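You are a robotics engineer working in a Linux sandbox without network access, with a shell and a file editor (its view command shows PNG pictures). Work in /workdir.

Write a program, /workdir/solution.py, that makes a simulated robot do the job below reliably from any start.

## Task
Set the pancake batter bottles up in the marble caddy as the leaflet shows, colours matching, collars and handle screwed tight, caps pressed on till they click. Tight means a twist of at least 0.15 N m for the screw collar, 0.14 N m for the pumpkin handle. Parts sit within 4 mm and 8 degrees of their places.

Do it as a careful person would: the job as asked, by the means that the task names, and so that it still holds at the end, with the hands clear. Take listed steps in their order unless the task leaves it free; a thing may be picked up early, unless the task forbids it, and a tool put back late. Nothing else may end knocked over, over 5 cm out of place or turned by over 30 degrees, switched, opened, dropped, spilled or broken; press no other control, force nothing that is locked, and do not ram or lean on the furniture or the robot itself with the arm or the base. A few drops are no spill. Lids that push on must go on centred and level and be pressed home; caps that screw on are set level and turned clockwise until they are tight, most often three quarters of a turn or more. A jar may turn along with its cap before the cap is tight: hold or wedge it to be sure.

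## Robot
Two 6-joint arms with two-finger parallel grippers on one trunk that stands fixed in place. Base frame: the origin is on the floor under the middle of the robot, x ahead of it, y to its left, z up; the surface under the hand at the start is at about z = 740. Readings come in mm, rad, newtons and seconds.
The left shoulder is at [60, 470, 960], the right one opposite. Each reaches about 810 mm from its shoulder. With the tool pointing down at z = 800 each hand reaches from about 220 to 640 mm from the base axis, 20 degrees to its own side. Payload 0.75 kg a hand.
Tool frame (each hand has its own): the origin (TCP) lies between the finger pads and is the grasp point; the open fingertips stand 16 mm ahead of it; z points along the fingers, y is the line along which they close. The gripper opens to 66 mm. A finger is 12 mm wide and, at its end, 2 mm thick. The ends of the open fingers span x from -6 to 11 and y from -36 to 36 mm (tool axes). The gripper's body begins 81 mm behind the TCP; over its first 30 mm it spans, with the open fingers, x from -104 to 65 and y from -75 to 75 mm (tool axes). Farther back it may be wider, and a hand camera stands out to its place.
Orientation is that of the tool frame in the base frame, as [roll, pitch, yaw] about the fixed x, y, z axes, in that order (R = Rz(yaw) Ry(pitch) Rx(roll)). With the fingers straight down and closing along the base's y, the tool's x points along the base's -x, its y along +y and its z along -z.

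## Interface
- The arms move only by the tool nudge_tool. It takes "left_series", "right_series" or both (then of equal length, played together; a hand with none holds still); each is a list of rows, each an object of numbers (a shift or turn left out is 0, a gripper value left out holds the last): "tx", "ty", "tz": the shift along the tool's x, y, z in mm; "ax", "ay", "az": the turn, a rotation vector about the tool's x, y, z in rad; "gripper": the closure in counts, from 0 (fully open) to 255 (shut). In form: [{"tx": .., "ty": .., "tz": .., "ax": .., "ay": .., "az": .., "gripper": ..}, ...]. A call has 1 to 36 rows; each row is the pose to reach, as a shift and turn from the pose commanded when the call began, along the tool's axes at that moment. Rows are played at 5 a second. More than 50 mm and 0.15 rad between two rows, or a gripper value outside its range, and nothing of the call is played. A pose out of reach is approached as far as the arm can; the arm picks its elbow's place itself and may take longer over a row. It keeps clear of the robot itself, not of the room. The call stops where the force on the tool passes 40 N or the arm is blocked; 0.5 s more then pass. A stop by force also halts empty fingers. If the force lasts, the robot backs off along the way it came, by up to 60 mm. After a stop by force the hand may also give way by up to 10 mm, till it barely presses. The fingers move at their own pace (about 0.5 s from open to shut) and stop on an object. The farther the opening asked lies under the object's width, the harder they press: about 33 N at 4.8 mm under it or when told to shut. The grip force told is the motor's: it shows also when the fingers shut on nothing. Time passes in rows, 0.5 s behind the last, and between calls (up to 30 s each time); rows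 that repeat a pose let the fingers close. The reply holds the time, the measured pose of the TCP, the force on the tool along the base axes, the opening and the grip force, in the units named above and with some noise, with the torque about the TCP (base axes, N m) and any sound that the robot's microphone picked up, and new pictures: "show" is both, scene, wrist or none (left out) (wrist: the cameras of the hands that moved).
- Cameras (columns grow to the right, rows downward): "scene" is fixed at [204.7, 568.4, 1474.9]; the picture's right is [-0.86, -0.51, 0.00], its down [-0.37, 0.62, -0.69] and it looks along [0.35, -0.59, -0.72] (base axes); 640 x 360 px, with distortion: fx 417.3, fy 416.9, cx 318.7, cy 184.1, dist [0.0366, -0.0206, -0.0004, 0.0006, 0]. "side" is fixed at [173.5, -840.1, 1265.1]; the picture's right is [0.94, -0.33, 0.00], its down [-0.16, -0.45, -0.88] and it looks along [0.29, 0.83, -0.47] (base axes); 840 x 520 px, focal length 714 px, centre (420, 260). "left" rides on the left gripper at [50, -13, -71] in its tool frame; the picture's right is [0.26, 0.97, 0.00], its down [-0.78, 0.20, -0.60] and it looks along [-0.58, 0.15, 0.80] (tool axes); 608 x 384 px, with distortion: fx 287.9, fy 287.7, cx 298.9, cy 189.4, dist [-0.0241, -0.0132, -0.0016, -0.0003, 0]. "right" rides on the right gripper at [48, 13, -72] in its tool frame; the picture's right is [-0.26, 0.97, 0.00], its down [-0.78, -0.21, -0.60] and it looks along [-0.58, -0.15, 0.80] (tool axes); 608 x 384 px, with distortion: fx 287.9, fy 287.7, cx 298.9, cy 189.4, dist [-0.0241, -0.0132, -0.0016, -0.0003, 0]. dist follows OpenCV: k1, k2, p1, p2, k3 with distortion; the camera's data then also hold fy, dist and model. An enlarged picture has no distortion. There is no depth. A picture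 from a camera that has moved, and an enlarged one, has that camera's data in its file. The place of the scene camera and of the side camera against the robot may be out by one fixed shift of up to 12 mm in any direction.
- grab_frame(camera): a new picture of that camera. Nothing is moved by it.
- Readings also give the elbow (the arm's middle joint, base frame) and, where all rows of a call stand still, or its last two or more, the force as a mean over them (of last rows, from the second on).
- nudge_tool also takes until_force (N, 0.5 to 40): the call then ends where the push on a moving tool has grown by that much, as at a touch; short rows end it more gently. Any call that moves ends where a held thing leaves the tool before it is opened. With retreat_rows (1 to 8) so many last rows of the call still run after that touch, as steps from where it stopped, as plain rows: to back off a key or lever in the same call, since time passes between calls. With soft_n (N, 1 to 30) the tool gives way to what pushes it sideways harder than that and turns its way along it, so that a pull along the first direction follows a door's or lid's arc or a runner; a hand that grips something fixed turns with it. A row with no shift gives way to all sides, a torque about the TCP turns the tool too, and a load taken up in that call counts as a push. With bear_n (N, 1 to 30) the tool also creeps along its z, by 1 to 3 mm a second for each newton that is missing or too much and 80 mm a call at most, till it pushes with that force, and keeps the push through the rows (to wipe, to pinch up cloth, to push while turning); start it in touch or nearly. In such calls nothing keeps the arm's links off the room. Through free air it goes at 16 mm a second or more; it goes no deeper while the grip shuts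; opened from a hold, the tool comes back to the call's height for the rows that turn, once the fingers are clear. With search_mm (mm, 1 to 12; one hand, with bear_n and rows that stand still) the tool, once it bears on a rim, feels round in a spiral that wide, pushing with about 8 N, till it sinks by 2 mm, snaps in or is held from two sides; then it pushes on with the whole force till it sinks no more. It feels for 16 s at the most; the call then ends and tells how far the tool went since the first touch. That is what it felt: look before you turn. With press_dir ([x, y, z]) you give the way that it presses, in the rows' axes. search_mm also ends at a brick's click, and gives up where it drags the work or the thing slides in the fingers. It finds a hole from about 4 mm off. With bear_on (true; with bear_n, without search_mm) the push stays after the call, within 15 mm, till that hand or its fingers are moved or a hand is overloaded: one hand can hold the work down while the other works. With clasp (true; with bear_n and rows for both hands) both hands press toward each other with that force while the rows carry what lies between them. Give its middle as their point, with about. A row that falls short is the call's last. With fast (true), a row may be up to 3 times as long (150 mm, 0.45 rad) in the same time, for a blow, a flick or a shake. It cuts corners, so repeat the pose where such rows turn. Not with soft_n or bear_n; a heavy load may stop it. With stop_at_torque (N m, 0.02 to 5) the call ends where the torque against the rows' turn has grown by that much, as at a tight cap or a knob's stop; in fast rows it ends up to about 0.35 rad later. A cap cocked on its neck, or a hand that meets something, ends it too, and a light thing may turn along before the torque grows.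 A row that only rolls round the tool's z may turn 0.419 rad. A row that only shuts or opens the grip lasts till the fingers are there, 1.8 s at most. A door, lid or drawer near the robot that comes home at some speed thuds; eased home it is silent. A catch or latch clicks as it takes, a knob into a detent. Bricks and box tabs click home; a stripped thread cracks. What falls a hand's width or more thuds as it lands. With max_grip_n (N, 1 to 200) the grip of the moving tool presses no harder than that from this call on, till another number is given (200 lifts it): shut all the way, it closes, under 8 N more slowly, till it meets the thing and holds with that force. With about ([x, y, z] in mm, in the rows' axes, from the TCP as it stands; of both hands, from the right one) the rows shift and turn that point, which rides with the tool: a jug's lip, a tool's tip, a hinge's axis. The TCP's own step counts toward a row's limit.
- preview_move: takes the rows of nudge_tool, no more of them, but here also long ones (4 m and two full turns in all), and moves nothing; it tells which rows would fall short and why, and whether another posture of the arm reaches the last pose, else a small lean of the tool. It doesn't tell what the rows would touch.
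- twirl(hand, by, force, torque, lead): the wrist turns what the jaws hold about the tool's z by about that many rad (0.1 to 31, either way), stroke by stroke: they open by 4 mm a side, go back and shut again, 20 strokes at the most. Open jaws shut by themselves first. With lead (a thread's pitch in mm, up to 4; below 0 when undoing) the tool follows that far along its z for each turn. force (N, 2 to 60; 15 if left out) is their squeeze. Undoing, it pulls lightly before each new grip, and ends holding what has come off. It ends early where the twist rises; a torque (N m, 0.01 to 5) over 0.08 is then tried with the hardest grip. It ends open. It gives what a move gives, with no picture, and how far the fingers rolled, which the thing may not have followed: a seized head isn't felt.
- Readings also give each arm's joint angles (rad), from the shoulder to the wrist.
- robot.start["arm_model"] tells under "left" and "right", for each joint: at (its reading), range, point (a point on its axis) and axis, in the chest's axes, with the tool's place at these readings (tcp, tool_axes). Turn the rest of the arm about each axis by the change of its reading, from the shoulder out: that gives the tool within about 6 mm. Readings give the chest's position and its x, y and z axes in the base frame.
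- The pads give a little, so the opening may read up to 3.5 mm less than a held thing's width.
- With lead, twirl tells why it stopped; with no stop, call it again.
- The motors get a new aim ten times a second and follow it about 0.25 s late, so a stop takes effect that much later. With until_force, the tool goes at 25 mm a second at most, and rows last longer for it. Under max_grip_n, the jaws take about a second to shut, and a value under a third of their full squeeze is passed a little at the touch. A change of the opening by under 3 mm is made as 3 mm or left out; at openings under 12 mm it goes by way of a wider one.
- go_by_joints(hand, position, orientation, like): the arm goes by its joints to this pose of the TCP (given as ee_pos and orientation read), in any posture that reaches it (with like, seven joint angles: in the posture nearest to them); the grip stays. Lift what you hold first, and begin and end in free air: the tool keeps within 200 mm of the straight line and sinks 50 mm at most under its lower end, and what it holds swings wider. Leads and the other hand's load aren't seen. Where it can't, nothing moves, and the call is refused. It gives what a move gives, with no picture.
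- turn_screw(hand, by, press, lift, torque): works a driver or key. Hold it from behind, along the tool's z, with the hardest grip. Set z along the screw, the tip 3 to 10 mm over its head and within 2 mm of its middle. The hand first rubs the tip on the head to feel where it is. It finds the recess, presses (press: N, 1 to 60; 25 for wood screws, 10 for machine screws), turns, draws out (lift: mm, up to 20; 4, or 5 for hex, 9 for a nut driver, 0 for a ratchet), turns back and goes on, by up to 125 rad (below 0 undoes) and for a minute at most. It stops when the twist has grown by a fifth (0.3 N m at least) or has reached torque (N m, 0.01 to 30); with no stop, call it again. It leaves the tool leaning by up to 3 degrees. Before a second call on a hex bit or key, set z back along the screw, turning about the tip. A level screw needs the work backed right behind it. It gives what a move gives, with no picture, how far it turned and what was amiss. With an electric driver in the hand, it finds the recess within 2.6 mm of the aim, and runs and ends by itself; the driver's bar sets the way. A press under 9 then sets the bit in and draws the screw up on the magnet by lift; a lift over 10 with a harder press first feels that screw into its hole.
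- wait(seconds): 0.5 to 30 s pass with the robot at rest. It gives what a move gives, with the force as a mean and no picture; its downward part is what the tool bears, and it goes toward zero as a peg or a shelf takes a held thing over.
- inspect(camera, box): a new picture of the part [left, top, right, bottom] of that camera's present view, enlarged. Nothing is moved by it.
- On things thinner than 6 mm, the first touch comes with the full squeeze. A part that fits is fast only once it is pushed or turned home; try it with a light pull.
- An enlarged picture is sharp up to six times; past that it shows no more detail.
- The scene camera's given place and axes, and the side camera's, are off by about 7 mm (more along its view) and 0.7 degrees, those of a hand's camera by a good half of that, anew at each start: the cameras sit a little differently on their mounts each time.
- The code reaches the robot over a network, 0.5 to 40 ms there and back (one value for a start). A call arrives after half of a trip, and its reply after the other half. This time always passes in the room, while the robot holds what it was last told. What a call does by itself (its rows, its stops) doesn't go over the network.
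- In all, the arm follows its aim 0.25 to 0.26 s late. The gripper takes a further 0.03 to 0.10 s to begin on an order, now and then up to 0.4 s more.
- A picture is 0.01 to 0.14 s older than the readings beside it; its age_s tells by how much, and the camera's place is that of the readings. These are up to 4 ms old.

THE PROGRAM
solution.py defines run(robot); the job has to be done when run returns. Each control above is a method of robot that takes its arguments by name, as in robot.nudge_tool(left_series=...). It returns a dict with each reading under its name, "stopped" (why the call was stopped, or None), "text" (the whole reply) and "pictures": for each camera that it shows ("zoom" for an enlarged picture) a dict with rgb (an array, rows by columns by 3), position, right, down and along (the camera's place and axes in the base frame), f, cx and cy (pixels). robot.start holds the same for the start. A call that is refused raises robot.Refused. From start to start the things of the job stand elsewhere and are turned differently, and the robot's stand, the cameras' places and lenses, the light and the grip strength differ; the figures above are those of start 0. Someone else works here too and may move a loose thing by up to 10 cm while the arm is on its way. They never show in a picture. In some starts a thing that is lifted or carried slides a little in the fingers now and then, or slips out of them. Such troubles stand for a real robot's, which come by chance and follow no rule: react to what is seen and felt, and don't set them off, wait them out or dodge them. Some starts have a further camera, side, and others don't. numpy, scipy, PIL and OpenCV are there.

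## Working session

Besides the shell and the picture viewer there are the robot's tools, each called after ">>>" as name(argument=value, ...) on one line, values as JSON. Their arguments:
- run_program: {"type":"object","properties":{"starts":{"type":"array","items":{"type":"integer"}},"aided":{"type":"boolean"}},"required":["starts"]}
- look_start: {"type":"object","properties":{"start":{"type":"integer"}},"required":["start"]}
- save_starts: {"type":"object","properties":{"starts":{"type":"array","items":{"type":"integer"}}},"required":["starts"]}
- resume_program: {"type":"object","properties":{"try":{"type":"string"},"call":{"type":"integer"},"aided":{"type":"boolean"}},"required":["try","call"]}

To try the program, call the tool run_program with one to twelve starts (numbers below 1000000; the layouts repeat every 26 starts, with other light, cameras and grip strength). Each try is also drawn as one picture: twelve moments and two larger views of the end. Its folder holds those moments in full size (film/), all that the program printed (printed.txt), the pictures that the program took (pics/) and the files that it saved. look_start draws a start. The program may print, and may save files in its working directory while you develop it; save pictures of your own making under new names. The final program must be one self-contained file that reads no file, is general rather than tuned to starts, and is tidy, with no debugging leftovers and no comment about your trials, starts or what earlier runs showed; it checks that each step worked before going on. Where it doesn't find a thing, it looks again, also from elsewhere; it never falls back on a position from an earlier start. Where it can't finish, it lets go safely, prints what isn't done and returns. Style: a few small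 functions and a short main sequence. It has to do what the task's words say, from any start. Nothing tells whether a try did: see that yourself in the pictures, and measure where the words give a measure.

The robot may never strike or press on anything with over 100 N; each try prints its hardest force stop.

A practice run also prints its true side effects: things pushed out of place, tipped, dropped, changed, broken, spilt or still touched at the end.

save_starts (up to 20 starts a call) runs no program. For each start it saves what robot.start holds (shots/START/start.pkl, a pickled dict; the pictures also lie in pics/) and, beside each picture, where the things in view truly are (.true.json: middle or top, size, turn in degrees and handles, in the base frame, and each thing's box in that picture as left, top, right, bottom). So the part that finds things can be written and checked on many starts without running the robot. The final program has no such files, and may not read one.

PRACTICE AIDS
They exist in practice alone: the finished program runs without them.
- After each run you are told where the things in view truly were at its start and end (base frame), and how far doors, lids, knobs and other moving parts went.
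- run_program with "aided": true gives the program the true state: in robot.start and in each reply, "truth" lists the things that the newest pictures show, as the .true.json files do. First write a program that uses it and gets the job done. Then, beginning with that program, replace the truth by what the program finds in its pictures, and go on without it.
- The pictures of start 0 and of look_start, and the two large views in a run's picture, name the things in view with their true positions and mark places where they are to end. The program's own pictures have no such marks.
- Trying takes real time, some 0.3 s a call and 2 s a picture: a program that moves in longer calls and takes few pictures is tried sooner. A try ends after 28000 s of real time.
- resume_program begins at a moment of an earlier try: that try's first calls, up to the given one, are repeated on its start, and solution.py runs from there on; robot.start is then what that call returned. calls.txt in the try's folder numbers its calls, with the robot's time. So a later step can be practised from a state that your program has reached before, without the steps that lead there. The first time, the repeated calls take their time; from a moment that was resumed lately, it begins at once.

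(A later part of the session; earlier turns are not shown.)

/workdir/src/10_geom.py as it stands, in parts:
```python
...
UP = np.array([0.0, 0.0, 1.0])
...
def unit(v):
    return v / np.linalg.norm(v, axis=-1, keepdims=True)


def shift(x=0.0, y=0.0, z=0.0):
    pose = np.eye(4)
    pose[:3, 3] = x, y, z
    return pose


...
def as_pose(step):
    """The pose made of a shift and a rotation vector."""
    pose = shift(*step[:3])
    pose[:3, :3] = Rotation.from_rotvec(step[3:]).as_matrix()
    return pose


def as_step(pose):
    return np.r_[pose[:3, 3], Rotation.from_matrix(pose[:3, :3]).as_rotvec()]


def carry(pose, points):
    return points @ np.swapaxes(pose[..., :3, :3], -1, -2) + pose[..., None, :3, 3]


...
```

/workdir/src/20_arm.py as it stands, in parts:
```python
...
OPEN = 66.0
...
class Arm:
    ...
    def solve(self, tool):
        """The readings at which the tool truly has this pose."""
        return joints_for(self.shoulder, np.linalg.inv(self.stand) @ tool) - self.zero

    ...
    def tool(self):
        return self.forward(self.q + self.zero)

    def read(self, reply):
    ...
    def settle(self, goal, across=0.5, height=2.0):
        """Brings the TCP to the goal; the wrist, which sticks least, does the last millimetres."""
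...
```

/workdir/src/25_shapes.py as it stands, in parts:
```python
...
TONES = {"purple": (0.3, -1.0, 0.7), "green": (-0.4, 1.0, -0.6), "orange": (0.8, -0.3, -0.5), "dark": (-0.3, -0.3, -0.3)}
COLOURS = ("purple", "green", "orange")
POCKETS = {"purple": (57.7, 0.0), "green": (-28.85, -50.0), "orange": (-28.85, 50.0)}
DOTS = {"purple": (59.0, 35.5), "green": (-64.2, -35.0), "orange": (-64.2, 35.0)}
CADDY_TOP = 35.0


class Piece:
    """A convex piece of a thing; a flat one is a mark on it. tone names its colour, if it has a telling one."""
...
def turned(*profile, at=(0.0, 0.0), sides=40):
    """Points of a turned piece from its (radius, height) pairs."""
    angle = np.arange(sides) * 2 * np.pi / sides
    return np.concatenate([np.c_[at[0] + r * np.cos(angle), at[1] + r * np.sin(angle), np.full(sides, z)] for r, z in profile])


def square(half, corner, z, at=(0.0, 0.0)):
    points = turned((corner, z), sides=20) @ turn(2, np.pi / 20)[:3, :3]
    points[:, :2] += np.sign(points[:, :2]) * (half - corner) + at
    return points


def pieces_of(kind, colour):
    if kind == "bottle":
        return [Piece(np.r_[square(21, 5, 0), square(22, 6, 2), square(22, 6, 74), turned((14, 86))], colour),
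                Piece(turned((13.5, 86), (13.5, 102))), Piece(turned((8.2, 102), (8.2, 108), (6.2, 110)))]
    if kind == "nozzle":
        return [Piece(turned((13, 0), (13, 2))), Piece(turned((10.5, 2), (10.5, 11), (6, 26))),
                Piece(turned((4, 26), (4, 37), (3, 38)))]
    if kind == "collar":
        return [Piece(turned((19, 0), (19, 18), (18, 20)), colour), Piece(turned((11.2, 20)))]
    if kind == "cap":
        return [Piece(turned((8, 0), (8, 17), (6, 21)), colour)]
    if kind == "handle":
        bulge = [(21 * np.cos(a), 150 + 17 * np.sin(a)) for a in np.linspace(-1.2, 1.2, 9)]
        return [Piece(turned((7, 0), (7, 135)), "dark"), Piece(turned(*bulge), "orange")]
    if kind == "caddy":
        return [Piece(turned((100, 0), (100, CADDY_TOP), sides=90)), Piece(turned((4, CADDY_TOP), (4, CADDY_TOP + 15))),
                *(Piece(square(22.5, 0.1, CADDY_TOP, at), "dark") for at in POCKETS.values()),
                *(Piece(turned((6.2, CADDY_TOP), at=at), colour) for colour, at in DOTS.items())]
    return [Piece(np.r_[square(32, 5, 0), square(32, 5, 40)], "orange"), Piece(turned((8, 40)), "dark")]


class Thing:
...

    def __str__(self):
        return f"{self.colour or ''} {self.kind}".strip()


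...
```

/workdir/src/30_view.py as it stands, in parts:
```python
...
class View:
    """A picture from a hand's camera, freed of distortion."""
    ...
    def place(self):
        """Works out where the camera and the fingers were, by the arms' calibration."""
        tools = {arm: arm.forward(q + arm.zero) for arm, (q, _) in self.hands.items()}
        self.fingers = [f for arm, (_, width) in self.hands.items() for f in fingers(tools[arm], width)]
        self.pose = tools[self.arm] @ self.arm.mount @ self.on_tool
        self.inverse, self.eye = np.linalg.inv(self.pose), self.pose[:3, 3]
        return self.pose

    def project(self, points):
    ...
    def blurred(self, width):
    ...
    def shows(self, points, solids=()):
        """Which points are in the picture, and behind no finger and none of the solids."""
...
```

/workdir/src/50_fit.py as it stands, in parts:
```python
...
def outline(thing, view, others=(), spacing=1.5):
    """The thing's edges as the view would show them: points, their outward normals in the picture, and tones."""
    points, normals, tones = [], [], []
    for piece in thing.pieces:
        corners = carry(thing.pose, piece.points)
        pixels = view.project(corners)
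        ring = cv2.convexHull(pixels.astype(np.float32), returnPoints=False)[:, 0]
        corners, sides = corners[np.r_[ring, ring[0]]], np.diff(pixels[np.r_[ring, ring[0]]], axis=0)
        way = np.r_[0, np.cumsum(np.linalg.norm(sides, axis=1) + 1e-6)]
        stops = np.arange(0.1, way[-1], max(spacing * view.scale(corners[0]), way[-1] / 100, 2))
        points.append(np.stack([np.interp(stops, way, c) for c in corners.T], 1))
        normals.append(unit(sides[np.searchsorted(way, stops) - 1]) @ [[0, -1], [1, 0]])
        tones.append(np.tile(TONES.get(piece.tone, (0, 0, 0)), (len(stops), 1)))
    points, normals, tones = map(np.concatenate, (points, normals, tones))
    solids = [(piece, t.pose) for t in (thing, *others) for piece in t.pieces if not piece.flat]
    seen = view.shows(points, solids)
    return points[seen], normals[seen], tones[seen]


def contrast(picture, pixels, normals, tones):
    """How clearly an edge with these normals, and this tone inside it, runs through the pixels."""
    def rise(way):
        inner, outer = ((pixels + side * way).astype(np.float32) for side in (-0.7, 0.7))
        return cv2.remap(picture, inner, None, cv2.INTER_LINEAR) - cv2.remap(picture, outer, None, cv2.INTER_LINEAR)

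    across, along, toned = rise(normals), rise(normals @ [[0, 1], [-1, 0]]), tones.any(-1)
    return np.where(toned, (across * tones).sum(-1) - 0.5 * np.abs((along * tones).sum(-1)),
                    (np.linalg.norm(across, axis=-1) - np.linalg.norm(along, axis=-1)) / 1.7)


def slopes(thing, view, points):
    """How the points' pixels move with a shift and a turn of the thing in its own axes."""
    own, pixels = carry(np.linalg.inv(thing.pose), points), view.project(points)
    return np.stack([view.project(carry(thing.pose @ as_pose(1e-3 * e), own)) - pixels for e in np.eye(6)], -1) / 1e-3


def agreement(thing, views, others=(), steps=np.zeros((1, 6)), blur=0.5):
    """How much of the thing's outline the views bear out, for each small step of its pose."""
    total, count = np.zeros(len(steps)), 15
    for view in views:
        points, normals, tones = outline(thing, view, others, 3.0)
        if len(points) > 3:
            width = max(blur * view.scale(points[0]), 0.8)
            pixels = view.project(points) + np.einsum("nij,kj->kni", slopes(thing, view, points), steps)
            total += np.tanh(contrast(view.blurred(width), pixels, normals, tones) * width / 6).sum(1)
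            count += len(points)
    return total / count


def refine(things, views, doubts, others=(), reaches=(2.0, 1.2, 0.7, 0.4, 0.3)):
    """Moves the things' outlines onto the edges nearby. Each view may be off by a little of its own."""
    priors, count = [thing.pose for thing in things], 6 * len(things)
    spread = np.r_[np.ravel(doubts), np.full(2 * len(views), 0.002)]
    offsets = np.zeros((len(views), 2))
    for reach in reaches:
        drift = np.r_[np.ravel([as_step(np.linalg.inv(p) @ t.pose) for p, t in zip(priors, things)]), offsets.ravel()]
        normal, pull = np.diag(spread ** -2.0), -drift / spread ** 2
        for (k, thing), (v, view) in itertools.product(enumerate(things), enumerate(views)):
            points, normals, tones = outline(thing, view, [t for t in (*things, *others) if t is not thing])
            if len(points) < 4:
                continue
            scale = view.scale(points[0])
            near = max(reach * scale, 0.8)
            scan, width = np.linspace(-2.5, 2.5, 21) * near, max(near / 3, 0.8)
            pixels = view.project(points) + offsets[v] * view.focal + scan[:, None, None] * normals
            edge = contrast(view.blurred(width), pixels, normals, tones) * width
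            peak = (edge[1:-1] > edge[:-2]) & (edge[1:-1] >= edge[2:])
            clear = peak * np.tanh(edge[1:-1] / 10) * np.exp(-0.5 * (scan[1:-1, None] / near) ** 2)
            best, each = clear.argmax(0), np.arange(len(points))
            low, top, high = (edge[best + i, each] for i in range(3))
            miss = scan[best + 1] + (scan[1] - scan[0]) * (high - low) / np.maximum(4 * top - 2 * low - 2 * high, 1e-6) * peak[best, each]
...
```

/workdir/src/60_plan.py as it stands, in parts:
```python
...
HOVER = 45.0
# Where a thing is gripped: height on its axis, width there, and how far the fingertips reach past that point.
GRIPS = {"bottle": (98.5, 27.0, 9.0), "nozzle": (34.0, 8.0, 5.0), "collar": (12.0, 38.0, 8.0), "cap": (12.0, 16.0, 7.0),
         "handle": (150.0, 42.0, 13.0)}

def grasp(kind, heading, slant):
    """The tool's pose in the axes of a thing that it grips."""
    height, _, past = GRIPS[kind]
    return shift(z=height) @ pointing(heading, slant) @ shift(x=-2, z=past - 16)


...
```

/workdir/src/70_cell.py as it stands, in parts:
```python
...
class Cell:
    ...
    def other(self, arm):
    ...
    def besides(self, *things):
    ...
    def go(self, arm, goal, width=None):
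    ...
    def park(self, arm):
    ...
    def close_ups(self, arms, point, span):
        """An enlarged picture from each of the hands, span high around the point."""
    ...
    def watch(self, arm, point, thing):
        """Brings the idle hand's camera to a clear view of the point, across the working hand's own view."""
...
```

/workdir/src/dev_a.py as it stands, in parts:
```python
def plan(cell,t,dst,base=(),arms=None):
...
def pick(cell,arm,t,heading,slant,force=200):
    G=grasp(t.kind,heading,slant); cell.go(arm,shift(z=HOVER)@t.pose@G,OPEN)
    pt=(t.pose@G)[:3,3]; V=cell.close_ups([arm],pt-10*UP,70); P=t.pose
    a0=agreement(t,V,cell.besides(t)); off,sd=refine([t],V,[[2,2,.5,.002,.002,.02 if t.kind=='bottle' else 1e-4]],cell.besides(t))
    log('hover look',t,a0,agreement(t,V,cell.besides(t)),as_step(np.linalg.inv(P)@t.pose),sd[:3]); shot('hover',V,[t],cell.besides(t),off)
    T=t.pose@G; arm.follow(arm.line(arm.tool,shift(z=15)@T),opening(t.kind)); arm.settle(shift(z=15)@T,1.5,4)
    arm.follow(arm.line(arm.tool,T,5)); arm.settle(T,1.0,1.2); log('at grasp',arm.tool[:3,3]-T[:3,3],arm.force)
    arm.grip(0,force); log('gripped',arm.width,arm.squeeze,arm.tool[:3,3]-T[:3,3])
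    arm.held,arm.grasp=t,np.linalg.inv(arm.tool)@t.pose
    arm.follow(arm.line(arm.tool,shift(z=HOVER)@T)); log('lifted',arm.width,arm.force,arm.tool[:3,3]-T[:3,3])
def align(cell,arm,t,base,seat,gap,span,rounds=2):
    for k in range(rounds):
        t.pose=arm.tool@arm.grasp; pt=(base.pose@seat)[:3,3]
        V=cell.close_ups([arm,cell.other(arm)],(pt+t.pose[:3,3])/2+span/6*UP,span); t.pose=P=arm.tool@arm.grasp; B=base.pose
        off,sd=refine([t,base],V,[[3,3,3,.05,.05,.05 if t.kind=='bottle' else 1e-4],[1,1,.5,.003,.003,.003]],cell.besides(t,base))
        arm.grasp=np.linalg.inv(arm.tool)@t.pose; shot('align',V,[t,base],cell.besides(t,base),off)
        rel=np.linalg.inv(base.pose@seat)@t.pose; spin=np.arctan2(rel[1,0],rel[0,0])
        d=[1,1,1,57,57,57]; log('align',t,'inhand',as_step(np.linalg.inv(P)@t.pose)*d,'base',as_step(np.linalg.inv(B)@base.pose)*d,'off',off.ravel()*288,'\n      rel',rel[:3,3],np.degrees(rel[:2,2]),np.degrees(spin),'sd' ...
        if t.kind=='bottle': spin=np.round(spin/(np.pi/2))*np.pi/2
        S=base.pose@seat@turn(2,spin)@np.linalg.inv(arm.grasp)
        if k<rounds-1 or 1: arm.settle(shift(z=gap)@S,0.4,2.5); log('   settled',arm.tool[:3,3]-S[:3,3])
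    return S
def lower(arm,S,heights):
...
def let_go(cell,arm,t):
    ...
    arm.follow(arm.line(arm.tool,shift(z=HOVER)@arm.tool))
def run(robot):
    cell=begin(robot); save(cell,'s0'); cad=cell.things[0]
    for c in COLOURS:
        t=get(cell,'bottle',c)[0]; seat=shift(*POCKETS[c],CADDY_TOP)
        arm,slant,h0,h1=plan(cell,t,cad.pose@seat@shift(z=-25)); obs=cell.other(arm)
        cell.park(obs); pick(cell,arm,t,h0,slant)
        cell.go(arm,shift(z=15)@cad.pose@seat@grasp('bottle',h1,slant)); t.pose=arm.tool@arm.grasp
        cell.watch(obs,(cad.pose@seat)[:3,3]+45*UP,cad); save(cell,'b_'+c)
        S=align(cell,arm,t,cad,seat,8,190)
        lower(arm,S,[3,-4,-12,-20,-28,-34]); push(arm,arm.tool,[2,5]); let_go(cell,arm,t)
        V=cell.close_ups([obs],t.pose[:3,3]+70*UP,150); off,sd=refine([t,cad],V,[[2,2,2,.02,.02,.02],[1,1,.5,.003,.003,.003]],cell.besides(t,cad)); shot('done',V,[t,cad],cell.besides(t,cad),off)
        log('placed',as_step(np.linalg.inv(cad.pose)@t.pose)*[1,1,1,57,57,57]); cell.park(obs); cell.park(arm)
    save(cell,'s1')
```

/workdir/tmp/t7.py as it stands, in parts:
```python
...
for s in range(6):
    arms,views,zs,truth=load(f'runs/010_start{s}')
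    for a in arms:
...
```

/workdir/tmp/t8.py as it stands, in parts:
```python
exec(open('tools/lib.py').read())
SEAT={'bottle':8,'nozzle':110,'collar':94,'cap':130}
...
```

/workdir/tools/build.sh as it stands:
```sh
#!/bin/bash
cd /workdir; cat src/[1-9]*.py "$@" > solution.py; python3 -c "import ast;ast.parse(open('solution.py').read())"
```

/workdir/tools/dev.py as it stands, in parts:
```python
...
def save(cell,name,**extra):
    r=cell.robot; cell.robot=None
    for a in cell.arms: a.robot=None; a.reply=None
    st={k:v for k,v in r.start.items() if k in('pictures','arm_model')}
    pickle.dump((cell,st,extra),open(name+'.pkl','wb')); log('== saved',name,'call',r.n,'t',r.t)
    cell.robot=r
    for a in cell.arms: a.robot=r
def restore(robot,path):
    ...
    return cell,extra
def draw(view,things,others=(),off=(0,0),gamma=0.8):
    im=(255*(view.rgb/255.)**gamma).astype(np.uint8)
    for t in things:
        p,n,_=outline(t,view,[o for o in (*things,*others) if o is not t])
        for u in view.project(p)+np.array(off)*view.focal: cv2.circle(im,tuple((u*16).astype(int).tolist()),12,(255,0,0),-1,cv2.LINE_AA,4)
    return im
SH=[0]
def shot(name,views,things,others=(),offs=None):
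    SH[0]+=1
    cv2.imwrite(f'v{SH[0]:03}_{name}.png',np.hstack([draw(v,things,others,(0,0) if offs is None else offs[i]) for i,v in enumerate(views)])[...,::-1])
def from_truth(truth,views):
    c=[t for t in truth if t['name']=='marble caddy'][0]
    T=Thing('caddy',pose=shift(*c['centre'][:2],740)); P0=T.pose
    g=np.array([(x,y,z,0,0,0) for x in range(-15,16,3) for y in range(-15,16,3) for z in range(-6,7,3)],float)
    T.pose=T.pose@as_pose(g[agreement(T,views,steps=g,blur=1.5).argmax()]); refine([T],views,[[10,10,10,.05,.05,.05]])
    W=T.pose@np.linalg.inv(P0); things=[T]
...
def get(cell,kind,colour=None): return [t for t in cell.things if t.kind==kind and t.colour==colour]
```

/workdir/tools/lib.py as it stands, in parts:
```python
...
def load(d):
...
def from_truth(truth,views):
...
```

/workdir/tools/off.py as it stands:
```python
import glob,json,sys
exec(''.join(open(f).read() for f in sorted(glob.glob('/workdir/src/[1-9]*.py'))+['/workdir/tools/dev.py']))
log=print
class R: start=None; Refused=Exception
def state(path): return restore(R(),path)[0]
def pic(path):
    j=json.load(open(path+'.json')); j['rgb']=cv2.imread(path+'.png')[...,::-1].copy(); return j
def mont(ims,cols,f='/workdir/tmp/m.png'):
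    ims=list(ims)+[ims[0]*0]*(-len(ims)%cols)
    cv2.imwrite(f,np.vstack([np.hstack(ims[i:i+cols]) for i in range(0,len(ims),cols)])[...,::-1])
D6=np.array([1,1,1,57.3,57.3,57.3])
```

View /workdir/tmp/m.png

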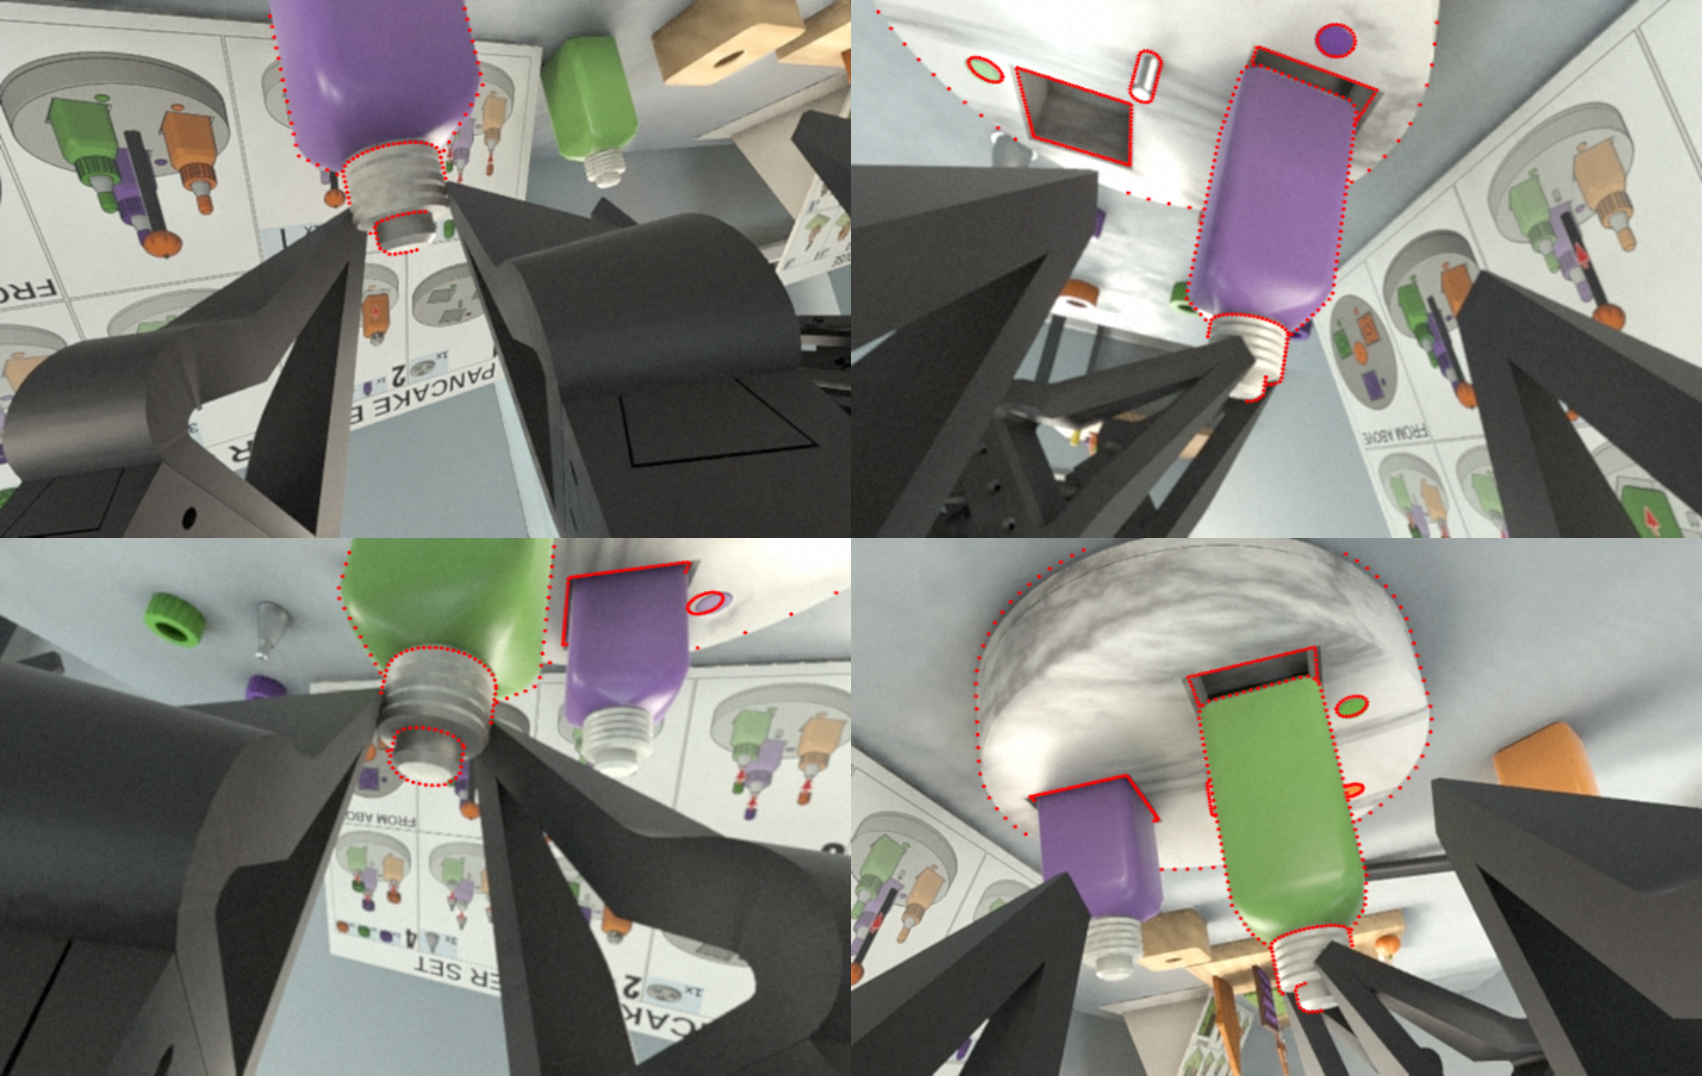

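```bash
cd /workdir && for s in 4 7; do grep -E "plan|gripped|lifted|inhand|down -28|placed|!" runs/012_start$s/log.txt | cut -c1-110; done; grep -v -E "^ ?(time_s|left|right|chest|[0-9]+ |$)" runs/012_start0/texts.txt | cut -c1-200 | sort | uniq -c | sort -rn | head -5
```

```text
plan purple bottle 0.769023955664585 right [ 45. 140.  50.]
gripped 26.0 29.4 [0.25 0.24 0.02]
lifted 26.0 [-0.3 -0.5 -2.7] [-1.67 -1.78 40.03]
align purple bottle inhand [ 0.76  1.67  0.26  0.61 -0.34  1.03] base [-0.17 -0.26 -0.32  0.07  0.06  0.06] of
align purple bottle inhand [-0.5   0.15  0.25 -0.02  0.03 -0.06] base [ 0.03 -0.08 -0.17  0.05  0.01  0.01] of
   down -28 [  0.11  -0.61 -25.29] [-2.4 -2.1 -0.5] [-0.04  0.    0.05] 26.0
placed [ 58.74   0.31   8.39   0.86   0.57 -89.83]
plan green bottle 0.8217648055254776 left [ 45. 320. 320.]
gripped 26.0 28.6 [ 0.78 -0.06  0.19]
lifted 26.0 [-1.  -0.5 -2.9] [ 0.16  1.12 38.97]
align green bottle inhand [ 0.43 -0.42 -0.55 -0.53 -0.61 -3.58] base [-0.09 -0.08  0.24  0.15 -0.14 -0.05] off
align green bottle inhand [-0.07  0.21 -0.07  0.03 -0.12 -0.05] base [ 0.02  0.2   0.11  0.11 -0.04 -0.04] off
   down -28 [  0.56   0.24 -25.71] [-1.6  1.9  3. ] [0.22 0.12 0.08] 25.8
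placed [-28.27 -51.53   8.82  -1.64   0.07   0.54]
plan orange bottle 0.4251479315166807 left [ 60. 250. 340.]
gripped 26.3 29.2 [-0.03  0.59  1.29]
lifted 26.3 [ 1.6 -0.5 -3.7] [-1.57  0.18 35.23]
align orange bottle inhand [ 1.83 -0.01  1.36 -0.35 -0.95  0.98] base [-0.44 -1.41 -0.08  0.07  0.02 -0.08] of
align orange bottle inhand [-0.34  0.07  0.23  0.29  0.46 -0.22] base [ 0.16  0.02  0.14  0.02 -0.01 -0.01] of
   down -28 [ 8.74 -1.98 -2.39] [-3.1  6.4 19. ] [0.22 0.02 0.04] 26.0
placed [-23.94  47.8    3.63  -1.73   0.59  90.56]
plan purple bottle 0.6679388545677509 left [ 55.  20. 290.]
gripped 26.1 33.2 [ 0.6   0.3  -0.36]
lifted 26.1 [-0.3 -0.5 -2.5] [-0.83  1.41 39.73]
align purple bottle inhand [ 0.54  0.39 -0.22 -0.46 -0.29  0.08] base [-1.49 -1.76 -0.35  0.18  0.07 -0.07] of
align purple bottle inhand [-0.19 -0.26  0.   -0.02  0.09 -0.12] base [-0.06 -0.04 -0.01  0.06 -0.01  0.01] of
   down -28 [  1.09   0.22 -26.1 ] [-3.1  3.1  0.6] [ 0.04 -0.01 -0.02] 25.8
placed [ 58.64   0.36   8.58  -0.93  -0.33 -89.82]
plan green bottle 0.9027643135269372 left [ 30. 135. 315.]
gripped 26.1 32.8 [ 0.23 -0.81  0.58]
lifted 26.1 [ 1.  -0.6 -1.6] [-0.82  1.06 42.05]
align green bottle inhand [ 0.09 -0.09  0.56 -0.32 -0.06 -0.91] base [ 0.66  1.45  0.43  0.14 -0.08  0.17] off
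align green bottle inhand [ 0.17  0.05 -0.29  0.04  0.13 -0.19] base [-0.4   0.57 -0.11  0.15 -0.06  0.06] off
   down -28 [  0.02   0.45 -25.2 ] [-2.9  2.3  4.6] [ 0.2   0.14 -0.06] 26.1
placed [-28.34 -52.34   9.07  -0.44   2.55 178.94]
plan orange bottle 1.0134901509804843 left [ 10. 320. 320.]
gripped 25.8 33.4 [-0.69 -0.26 -0.01]
lifted 25.8 [ 0.   0.6 -3.9] [-1.88 -0.64 40.6 ]
align orange bottle inhand [-0.75  0.58  0.84  0.    0.22 -0.44] base [-0.69 -0.33 -0.44  0.13  0.01 -0.26] of
align orange bottle inhand [-0.19  0.13 -0.01  0.03  0.12  0.05] base [-0.02 -0.19 -0.09  0.08 -0.08 -0.15] of
   down -28 [  0.35   0.65 -26.18] [-0.4  1.6  5.7] [0.11 0.22 0.04] 25.8
placed [-27.75  51.74   7.6   -1.12   0.26   0.53]
      6  0.90 times; it has an f, cx and cy of its own
      1  2.23 times; it has an f, cx and cy of its own
      1  2.15 times; it has an f, cx and cy of its own
      1  1.87 times; it has an f, cx and cy of its own
      1  1.84 times; it has an f, cx and cy of its own
```

```bash
cd /workdir && python3 - <<'EOF'
s=open('src/50_fit.py').read()
a=s.index('def slopes'); 
s=s[:a]+'''def slopes(thing, view, points):
    """How the points' pixels move with each of the six steps of the thing's pose."""
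    own, pixels = carry(np.linalg.inv(thing.pose), points), view.project(points)
    return np.stack([view.project(carry(thing.stepped(1e-3 * e), own)) - pixels for e in np.eye(6)], -1) / 1e-3


def agreement(thing, views, others=(), steps=np.zeros((1, 6)), blur=0.5):
    """How much of the thing's outline the views bear out, for each small step of its pose."""
    total, count = np.zeros(len(steps)), 15
    for view in views:
        points, normals, tones = outline(thing, view, others, 3.0)
        if len(points) > 3:
            width = max(blur * view.scale(points[0]), 0.8)
            pixels = view.project(points) + (slopes(thing, view, points) @ steps.T).transpose(2, 0, 1)
            total += np.tanh(contrast(view.blurred(width), pixels, normals, tones) * width / 6).sum(1)
            count += len(points)
    return total / count


def search(thing, views, doubt, others=()):
    """Tries many poses within the doubt, ever more finely, and keeps the one that agrees best."""
    draws = np.random.default_rng(0).normal(size=(4, 1000, 6))
    draws[:, 0] = 0
    for draw, share in zip(draws, (1.0, 0.6, 0.3, 0.15)):
        steps = draw * share * doubt
        scores = agreement(thing, views, others, steps, max(0.3 * share * max(doubt[:3]), 0.4))
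        thing.pose = thing.stepped(steps[np.argmax(scores - 0.003 * (draw ** 2).sum(1))])


def edges_near(view, pixels, normals, tones, near):
    """How far along its normal each pixel lies from an edge, and how clear that edge is."""
    scan, width = np.linspace(-2.5, 2.5, 21) * near, max(near / 3, 0.8)
    edge = contrast(view.blurred(width), pixels + scan[:, None, None] * normals, normals, tones) * width
    peak = (edge[1:-1] > edge[:-2]) & (edge[1:-1] >= edge[2:])
    clear = peak * np.tanh(edge[1:-1].clip(0) / 10) * np.exp(-0.5 * (scan[1:-1, None] / near) ** 2)
    best, each = clear.argmax(0), np.arange(len(pixels))
    low, top, high = (edge[best + i, each] for i in range(3))
    fine = np.clip((high - low) / np.maximum(4 * top - 2 * low - 2 * high, 1e-6), -1, 1)
    return scan[best + 1] + (scan[1] - scan[0]) * fine, clear[best, each]


def refine(things, views, doubts, others=()):
    """Moves the things' outlines onto the edges nearby. Each camera may stand a little off its place."""
    count = 6 * len(things)
    spread = np.r_[np.ravel(doubts), np.full(3 * len(views), 0.6)]
    drift = np.zeros(len(spread))
    for reach in (1.5, 1.0, 0.7, 0.5, 0.35, 0.3):
        normal, pull = np.diag(spread ** -2.0), -drift / spread ** 2
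        for (k, thing), (v, view) in itertools.product(enumerate(things), enumerate(views)):
            points, normals, tones = outline(thing, view, [t for t in (*things, *others) if t is not thing])
            if len(points) > 3:
                scale, camera = view.scale(points[0]), slice(count + 3 * v, count + 3 * v + 3)
                miss, clear = edges_near(view, view.project(points - drift[camera]), normals, tones, max(reach * scale, 0.8))
                rows = np.zeros((len(points), len(spread)))
                rows[:, 6 * k:6 * k + 6] = np.einsum("ni,nij->nj", normals, slopes(thing, view, points))
                rows[:, camera] = -rows[:, 6 * k:6 * k + 3] @ thing.pose[:3, :3].T
                weight = clear / (1 + (0.4 * scale) ** 2)
                normal, pull = normal + rows.T * weight @ rows, pull + rows.T @ (weight * miss)
        step = np.linalg.solve(normal, pull)
        drift += step
        for thing, own in zip(things, step[:count].reshape(-1, 6)):
            thing.pose = thing.stepped(own)
    return drift[count:].reshape(-1, 3), np.sqrt(np.diag(np.linalg.inv(normal)))[:count]


def fit(things, views, doubts, others=()):
    for thing, doubt in zip(things, doubts):
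        search(thing, views, np.array(doubt), [t for t in (*things, *others) if t is not thing])
    return refine(things, views, doubts, others)


'''
open('src/50_fit.py','w').write(s)
s=open('src/25_shapes.py').read()
s=s.replace('''    def __str__(self):''','''    def stepped(self, step):
        """The pose after a shift and a turn in its own axes, about the point where it is gripped."""
        pivot = GRIPS.get(self.kind, (0,))[0]
        return self.pose @ shift(z=pivot) @ as_pose(step) @ shift(z=-pivot)

    def __str__(self):''')
p=open('src/60_plan.py').read()
a=p.index('# Where a thing is gripped'); b=p.index('\n\ndef grasp(')
g=p[a:b]; p=p[:a]+p[b:]; open('src/60_plan.py','w').write(p)
s=s.replace('CADDY_TOP = 35.0\n','CADDY_TOP = 35.0\n'+g)
open('src/25_shapes.py','w').write(s)
s=open('tools/dev.py').read()
s=s.replace("off=(0,0),gamma","off=(0,0,0),gamma").replace("view.project(p)+np.array(off)*view.focal","view.project(p-np.array(off))").replace("(0,0) if offs","(0,0,0) if offs")
s=s.replace("    SH[0]+=1\n","""    SH[0]+=1
    keep=[(a,a.robot,a.reply) for a in views[0].hands]
    for a,_,_ in keep: a.robot=a.reply=None
    for v in views: v.blurs={}
    pickle.dump((views,things,list(others),PRIOR[0]),open(f'v{SH[0]:03}_{name}.dat','wb'))
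    for a,r,p in keep: a.robot,a.reply=r,p
""").replace("SH=[0]","SH=[0]; PRIOR=[None]")
s=s.replace("pickle.dump((cell,st,extra),open(name+'.pkl','wb'));","pickle.dump((cell,st,extra),open(name+'.pkl','wb')); np.savetxt(name+'.key',np.r_[cell.arms[0].q,cell.arms[1].q]);")
s+='''
def resume(robot):
    import glob
    q=np.concatenate([np.delete(np.array(robot.start[h+'_joint angles']),2)*[-s,1,1,-s,1,-s] for h,s in(('left',1),('right',-1))])
    f=min(sorted(glob.glob('/workdir/runs/*/*.key'))[::-1],key=lambda f:np.abs(np.loadtxt(f)-q).max()); log('resuming',f,np.abs(np.loadtxt(f)-q).max())
    cell,extra=restore(robot,f[:-3]+'pkl')
    for a in cell.arms: a.read(robot.start); a.reply=robot.start
    return cell
'''
open('tools/dev.py','w').write(s)
EOF
cat > tmp/t9.py <<'EOF'
exec(open('tools/off.py').read())
for s in (0,4,7):
    cell=state(f'runs/012_start{s}/s1.pkl'); np.savetxt(f'runs/012_start{s}/s1.key',np.r_[cell.arms[0].q,cell.arms[1].q])
for c,(a,b) in dict(purple=(36,37),green=(89,90),orange=(137,138)).items():
    cell=state(f'runs/012_start0/b_{c}.pkl'); arm=[x for x in cell.arms if x.held][0]; t=arm.held; cad=cell.things[0]
    V=[View(x,pic(f'runs/012_start0/pics/{n:03}_zoom'),cell.arms) for x,n in((arm,a),(cell.other(arm),b))]
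    P=t.pose=arm.tool@arm.grasp; B=cad.pose
    for k in range(3):
        t0=time.time(); t.pose=P@as_pose(np.random.normal(size=6)*[1,1,1,.01,.01,.01]); cad.pose=B
        off,sd=fit([t,cad],V,[[3,3,5,.04,.04,.04],[.5,.5,.3,.002,.002,.003]],cell.besides(t,cad))
        print(as_step(np.linalg.inv(P)@t.pose)*D6,as_step(np.linalg.inv(B)@cad.pose)*D6,off.ravel(),[agreement(t,[v],cell.besides(t))[0].round(2) for v in V],round(time.time()-t0,1))
EOF
python3 tmp/t9.py
```

```text
[-2.62 -0.68 -6.02 -0.42  0.95 -2.41] [ 0.94 -0.05 -0.13  0.05  0.07  0.33] [-0.07 -1.22  0.68  0.19  0.83  0.69] [np.float64(0.44), np.float64(0.72)] 0.3
[-2.59 -0.68 -6.05 -0.42  0.87 -2.39] [ 0.92 -0.04 -0.12  0.05  0.07  0.32] [-0.04 -1.26  0.64  0.18  0.83  0.69] [np.float64(0.45), np.float64(0.72)] 0.3
[-2.6  -0.66 -6.05 -0.41  0.89 -2.59] [ 0.92 -0.02 -0.12  0.05  0.07  0.33] [-0.04 -1.26  0.65  0.18  0.83  0.68] [np.float64(0.44), np.float64(0.72)] 0.3
[-0.01  1.29 -5.86 -0.05 -0.35  0.66] [-0.82  1.83  0.3   0.12 -0.12 -0.08] [ 0.31  0.98  0.49 -0.44 -0.65 -0.34] [np.float64(0.24), np.float64(0.77)] 0.3
[ 0.05  1.28 -5.85  0.02 -0.41  0.46] [-0.84  1.84  0.31  0.11 -0.13 -0.08] [ 0.34  0.86  0.45 -0.44 -0.55 -0.37] [np.float64(0.25), np.float64(0.76)] 0.3
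[ 0.08  1.28 -5.86 -0.01 -0.43  0.49] [-0.85  1.83  0.32  0.12 -0.12 -0.08] [ 0.36  0.9   0.43 -0.43 -0.57 -0.38] [np.float64(0.25), np.float64(0.76)] 0.3
[-1.79 -0.5  -0.23 -0.55  0.11 -0.7 ] [-0.38 -1.7  -0.17 -0.11 -0.23 -0.22] [ 0.02  0.4   1.01 -0.17 -0.16 -0.49] [np.float64(0.58), np.float64(0.73)] 0.3
[-1.83 -0.5  -0.21 -0.54  0.12 -0.73] [-0.37 -1.7  -0.18 -0.11 -0.23 -0.21] [ 0.02  0.43  1.03 -0.2  -0.2  -0.45] [np.float64(0.58), np.float64(0.73)] 0.3
[-1.82 -0.49 -0.23 -0.54  0.14 -0.87] [-0.39 -1.71 -0.16 -0.11 -0.22 -0.23] [ 0.02  0.41  1.03 -0.16 -0.16 -0.51] [np.float64(0.58), np.float64(0.73)] 0.3
```

```bash
cd /workdir && python3 - <<'EOF'
s=open('src/50_fit.py').read()
old=s[s.index("    points, normals, tones = [], [], []"):s.index("def contrast")]
new='''    found, solids = [], [(piece, t.pose) for t in (thing, *others) for piece in t.pieces if not piece.flat]
    for piece in thing.pieces:
        corners = carry(thing.pose, piece.points)
        pixels = view.project(corners)
        ring = cv2.convexHull(pixels.astype(np.float32), returnPoints=False)[:, 0]
        corners, sides = corners[np.r_[ring, ring[0]]], np.diff(pixels[np.r_[ring, ring[0]]], axis=0)
        way = np.r_[0, np.cumsum(np.linalg.norm(sides, axis=1) + 1e-6)]
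        stops = np.arange(0.1, way[-1], max(spacing * view.scale(corners[0]), way[-1] / 100, 2))
        points = np.stack([np.interp(stops, way, c) for c in corners.T], 1)
        normals = unit(sides[np.searchsorted(way, stops) - 1] + 1e-9) @ [[0, -1], [1, 0]]
        found.append(np.c_[points, normals, np.tile((*TONES.get(piece.tone, (0, 0, 0)), piece.flat), (len(stops), 1))])
    found = np.concatenate(found)
    sunk = found[:, 8:] * 2 * thing.pose[:3, 2]
    return np.split(found[view.shows(found[:, :3] + sunk, solids), :8], [3, 5], axis=1)


'''
s=s.replace(old,new); open('src/50_fit.py','w').write(s)
EOF
cat > tmp/t10.py <<'EOF'
exec(open('tools/lib.py').read())
data=[]
for s in range(8):
    arms,views,zs,truth=load(f'runs/010_start{s}'); th=from_truth(truth,views)
    near=sorted([v for v in views if len(outline(th[0],v,th[1:])[0])>150],key=lambda v:-v.scale(th[0].pose[:3,3]))[:4]
    data.append((th,zs+near))
p=dict(half=22.5,pz=34,px=57.7,gx=-28.85,gy=50,dpx=59,dpy=35.5,dgx=-64.2,dgy=35,dr=6.2,R=100,top=35,sr=4,sh=15)
def model(p):
    return [Piece(turned((p['R'],0),(p['R'],p['top']),sides=90)),Piece(turned((p['sr'],p['top']),(p['sr'],p['top']+p['sh']))),
      *(Piece(square(p['half'],.1,p['pz'],at),'dark') for at in((p['px'],0),(p['gx'],-p['gy']),(p['gx'],p['gy']))),
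      *(Piece(turned((p['dr'],p['top']),at=at),c) for c,at in zip(COLOURS,((p['dpx'],p['dpy']),(p['dgx'],-p['dgy']),(p['dgx'],p['dgy']))))]
def cost(p):
    tot=0; M=model(p)
    for (th,vs),off in zip(data,OFF):
        th[0].pieces=M; 
        for v,o in zip(vs,off):
            P,N,T=outline(th[0],v,th[1:]); 
            if len(P)<4: continue
            sc=v.scale(P[0]); m,c=edges_near(v,v.project(P-o),N,T,max(sc,1)); tot+=np.mean(c*np.exp(-.5*(m/sc/.6)**2))
    return tot
for it in range(4):
    OFF=[]
    for th,vs in data: th[0].pieces=model(p); OFF.append(refine([th[0]],vs,[[3,3,3,.02,.02,.02]],th[1:])[0])
    for k in p:
        d=.3; c=[cost({**p,k:p[k]+x}) for x in(-d,0,d)]; den=2*c[1]-c[0]-c[2]
        p[k]+=float(np.clip(d*(c[2]-c[0])/2/max(den,1e-6),-.5,.5))
    print(round(cost(p),2),{k:round(v,2) for k,v in p.items()},flush=True)
EOF
time python3 tmp/t10.py
```

```text
36.75 {'half': 22.5, 'pz': 33.96, 'px': 58.13, 'gx': -28.92, 'gy': 50.09, 'dpx': 59.15, 'dpy': 36.0, 'dgx': -64.2, 'dgy': 34.79, 'dr': 5.99, 'R': 99.63, 'top': 35.22, 'sr': 3.8, 'sh': 14.5}
37.76 {'half': 22.52, 'pz': 33.91, 'px': 58.16, 'gx': -28.92, 'gy': 50.1, 'dpx': 59.04, 'dpy': 36.5, 'dgx': -64.38, 'dgy': 35.08, 'dr': 6.01, 'R': 99.57, 'top': 35.4, 'sr': 3.74, 'sh': 14.0}
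38.17 {'half': 22.54, 'pz': 33.88, 'px': 58.22, 'gx': -28.92, 'gy': 50.11, 'dpx': 58.85, 'dpy': 36.75, 'dgx': -64.49, 'dgy': 35.09, 'dr': 6.04, 'R': 99.5, 'top': 35.49, 'sr': 3.77, 'sh': 13.5}
38.31 {'half': 22.54, 'pz': 33.86, 'px': 58.23, 'gx': -28.92, 'gy': 50.13, 'dpx': 58.68, 'dpy': 36.84, 'dgx': -64.57, 'dgy': 35.07, 'dr': 6.05, 'R': 99.45, 'top': 35.56, 'sr': 3.82, 'sh': 13.32}
real	0m50.886s
user	0m54.978s
sys	0m0.810s
```

```bash
cd /workdir && python3 - <<'EOF'
s=open('src/25_shapes.py').read()
s=s.replace('{"purple": (57.7, 0.0), "green": (-28.85, -50.0), "orange": (-28.85, 50.0)}','{"purple": (58.0, 0.0), "green": (-29.0, -50.2), "orange": (-29.0, 50.2)}')
s=s.replace('{"purple": (59.0, 35.5), "green": (-64.2, -35.0), "orange": (-64.2, 35.0)}','{"purple": (58.5, 36.8), "green": (-64.6, -35.1), "orange": (-64.6, 35.1)}')
s=s.replace("Piece(turned((100, 0), (100, CADDY_TOP), sides=90)), Piece(turned((4, CADDY_TOP), (4, CADDY_TOP + 15)))","Piece(turned((99.6, 0), (99.6, 35), sides=90)), Piece(turned((3.9, 35), (3.9, 48.5), (2.7, 50)))")
s=s.replace("square(22.5, 0.1, CADDY_TOP, at)","square(22.5, 0.1, 33.8, at)").replace("turned((6.2, CADDY_TOP), at=at)","turned((6, 35.5), at=at)")
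open('src/25_shapes.py','w').write(s)
s=open('src/dev_a.py').read()
s=s[:s.index('def run(')]
s=s.replace("off,sd=refine([t],V,[[2,2,.5","PRIOR[0]=[P]; off,sd=fit([t],V,[[2,2,.5")
s=s.replace("off,sd=refine([t,base],V,[[3,3,3,.05,.05,.05 if t.kind=='bottle' else 1e-4],[1,1,.5,.003,.003,.003]]","PRIOR[0]=[P,B]; off,sd=fit([t,base],V,[[2.5,2.5,4,.05,.05,.05 if t.kind=='bottle' else 1e-4],[.7,.7,.5,.004,.004,.004]]")
s=s.replace("off.ravel()*288","off.ravel()").replace("rel[:3,3],np.degrees(rel[:2,2]),np.degrees(spin),'sd',sd[:6]*d,","rel[:3,3],np.degrees(rel[:2,2]),")
s=s.replace("        if k<rounds-1 or 1: arm.settle","        base.pose=B@as_pose(as_step(np.linalg.inv(B)@base.pose)*.5)\n        arm.settle")
s=s.replace("G=grasp(t.kind,heading,slant); cell.go(arm,shift(z=HOVER)@t.pose@G,OPEN)","G=grasp(t.kind,heading,slant); cell.go(arm,shift(z=30)@t.pose@G,OPEN)")
s+='''def check(cell,obs,t,base,seat,span):
    V=cell.close_ups([obs],t.pose[:3,3]+span/6*UP,span); PRIOR[0]=[t.pose,base.pose]; B=base.pose
    off,sd=fit([t,base],V,[[1,1,3,.03,.03,1e-4],[.7,.7,.5,.004,.004,.004]],cell.besides(t,base)); shot('done',V,[t,base],cell.besides(t,base),off)
    rel=np.linalg.inv(base.pose@seat)@t.pose; log('placed',t,rel[:3,3],np.degrees(rel[:2,2]),agreement(t,V,cell.besides(t))); base.pose=B; t.pose=B@seat@rel
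'''
open('src/dev_a.py','w').write(s)
EOF
cat > src/dev_b.py <<'EOF'
def run(robot):
    cell=resume(robot); cad=cell.things[0]
    for c in COLOURS: get(cell,'bottle',c)[0].pose=cad.pose@shift(*POCKETS[c],8)
    N=get(cell,'nozzle')
    for c,t in zip(COLOURS,N):
        b=get(cell,'bottle',c)[0]; seat=shift(z=102)
        arm,slant,h0,h1=plan(cell,t,b.pose@seat,[b]); obs=cell.other(arm)
        cell.park(obs); pick(cell,arm,t,h0,slant)
        cell.go(arm,shift(z=18)@b.pose@seat@grasp('nozzle',h1,slant)); t.pose=arm.tool@arm.grasp
        cell.watch(obs,(b.pose@seat)[:3,3]+15*UP,b); save(cell,'n_'+c)
        S=align(cell,arm,t,b,seat,13,80)
        lower(arm,S,[9]); arm.settle(shift(z=9)@S,.4,3); lower(arm,S,[4,0,-4]); let_go(cell,arm,t)
        check(cell,obs,t,b,seat,70); cell.park(obs)
    cell.park(arm); save(cell,'s2')
EOF
tools/build.sh tools/dev.py src/dev_a.py src/dev_b.py
```

```text
(no output)
```

>>> resume_program(try="012_start7", call=136, aided=true)

```text
start 7: the program ran to its end; ended at 367 s after 140 calls; force stops 0; side effects: none; picture: runs/013_start7/film.png
truly, at the start (base frame, mm): batter bottle middle [446.0, 340.0, 795.0], turned 124.0 degrees; piping nozzle middle [647.0, -312.0, 759.0], turned 172.0 degrees; batter bottle middle [569.0, 241.0, 795.0], turned 162.0 degrees; piping nozzle middle [408.0, -210.0, 759.0], turned -136.0 degrees; batter bottle middle [639.0, 262.0, 795.0], turned -90.0 degrees; piping nozzle middle [648.0, -169.0, 759.0], turned 77.0 degrees; screw collar middle [475.0, -321.0, 750.0], turned 16.0 degrees; nozzle cap middle [560.0, -176.0, 751.0], turned -46.0 degrees; screw collar middle [302.0, -161.0, 750.0], turned -178.0 degrees; nozzle cap middle [396.0, -20.0, 751.0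], turned -91.0 degrees; screw collar middle [504.0, -119.0, 750.0], turned 87.0 degrees; nozzle cap middle [562.0, -300.0, 751.0], turned 128.0 degrees; pumpkin handle middle [385.0, 160.0, 755.0], turned 2.0 degrees; marble caddy middle [540.0, 40.0, 765.0], turned -90.0 degrees; sugar pumpkin middle [430.0, 490.0, 769.0], turned -90.0 degrees; handle rest middle [650.0, 340.0, 760.0], turned -90.0 degrees
truly, at the end (base frame, mm): batter bottle middle [511.0, 90.0, 803.0], turned 0.0 degrees; piping nozzle middle [599.0, 40.0, 869.0], turned -174.0 degrees; batter bottle middle [511.0, -10.0, 803.0], turned -180.0 degrees; piping nozzle middle [511.0, -10.0, 869.0], turned -58.0 degrees; batter bottle middle [598.0, 40.0, 803.0], turned -90.0 degrees; piping nozzle middle [511.0, 90.0, 869.0], turned 75.0 degrees; screw collar middle [475.0, -321.0, 750.0], turned 16.0 degrees; nozzle cap middle [560.0, -176.0, 751.0], turned -46.0 degrees; screw collar middle [302.0, -161.0, 750.0], turned -178.0 degrees; nozzle cap middle [396.0, -20.0, 751.0], turned -91.0 degrees; screw collar middle [504.0, -119.0, 750.0], turned 87.0 degrees; nozzle cap middle [562.0, -300.0, 751.0], turned 128.0 degrees; pumpkin handle middle [385.0, 160.0, 755.0], turned 2.0 degrees; sugar pumpkin middle [430.0, 490.0, 769.0], turned -90.0 degrees; fence biscuit middle [430.0, 572.0, 771.0], turned -90.0 degrees; bat biscuit middle [485.0, 580.0, 781.0], turned -90.0 degrees
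```

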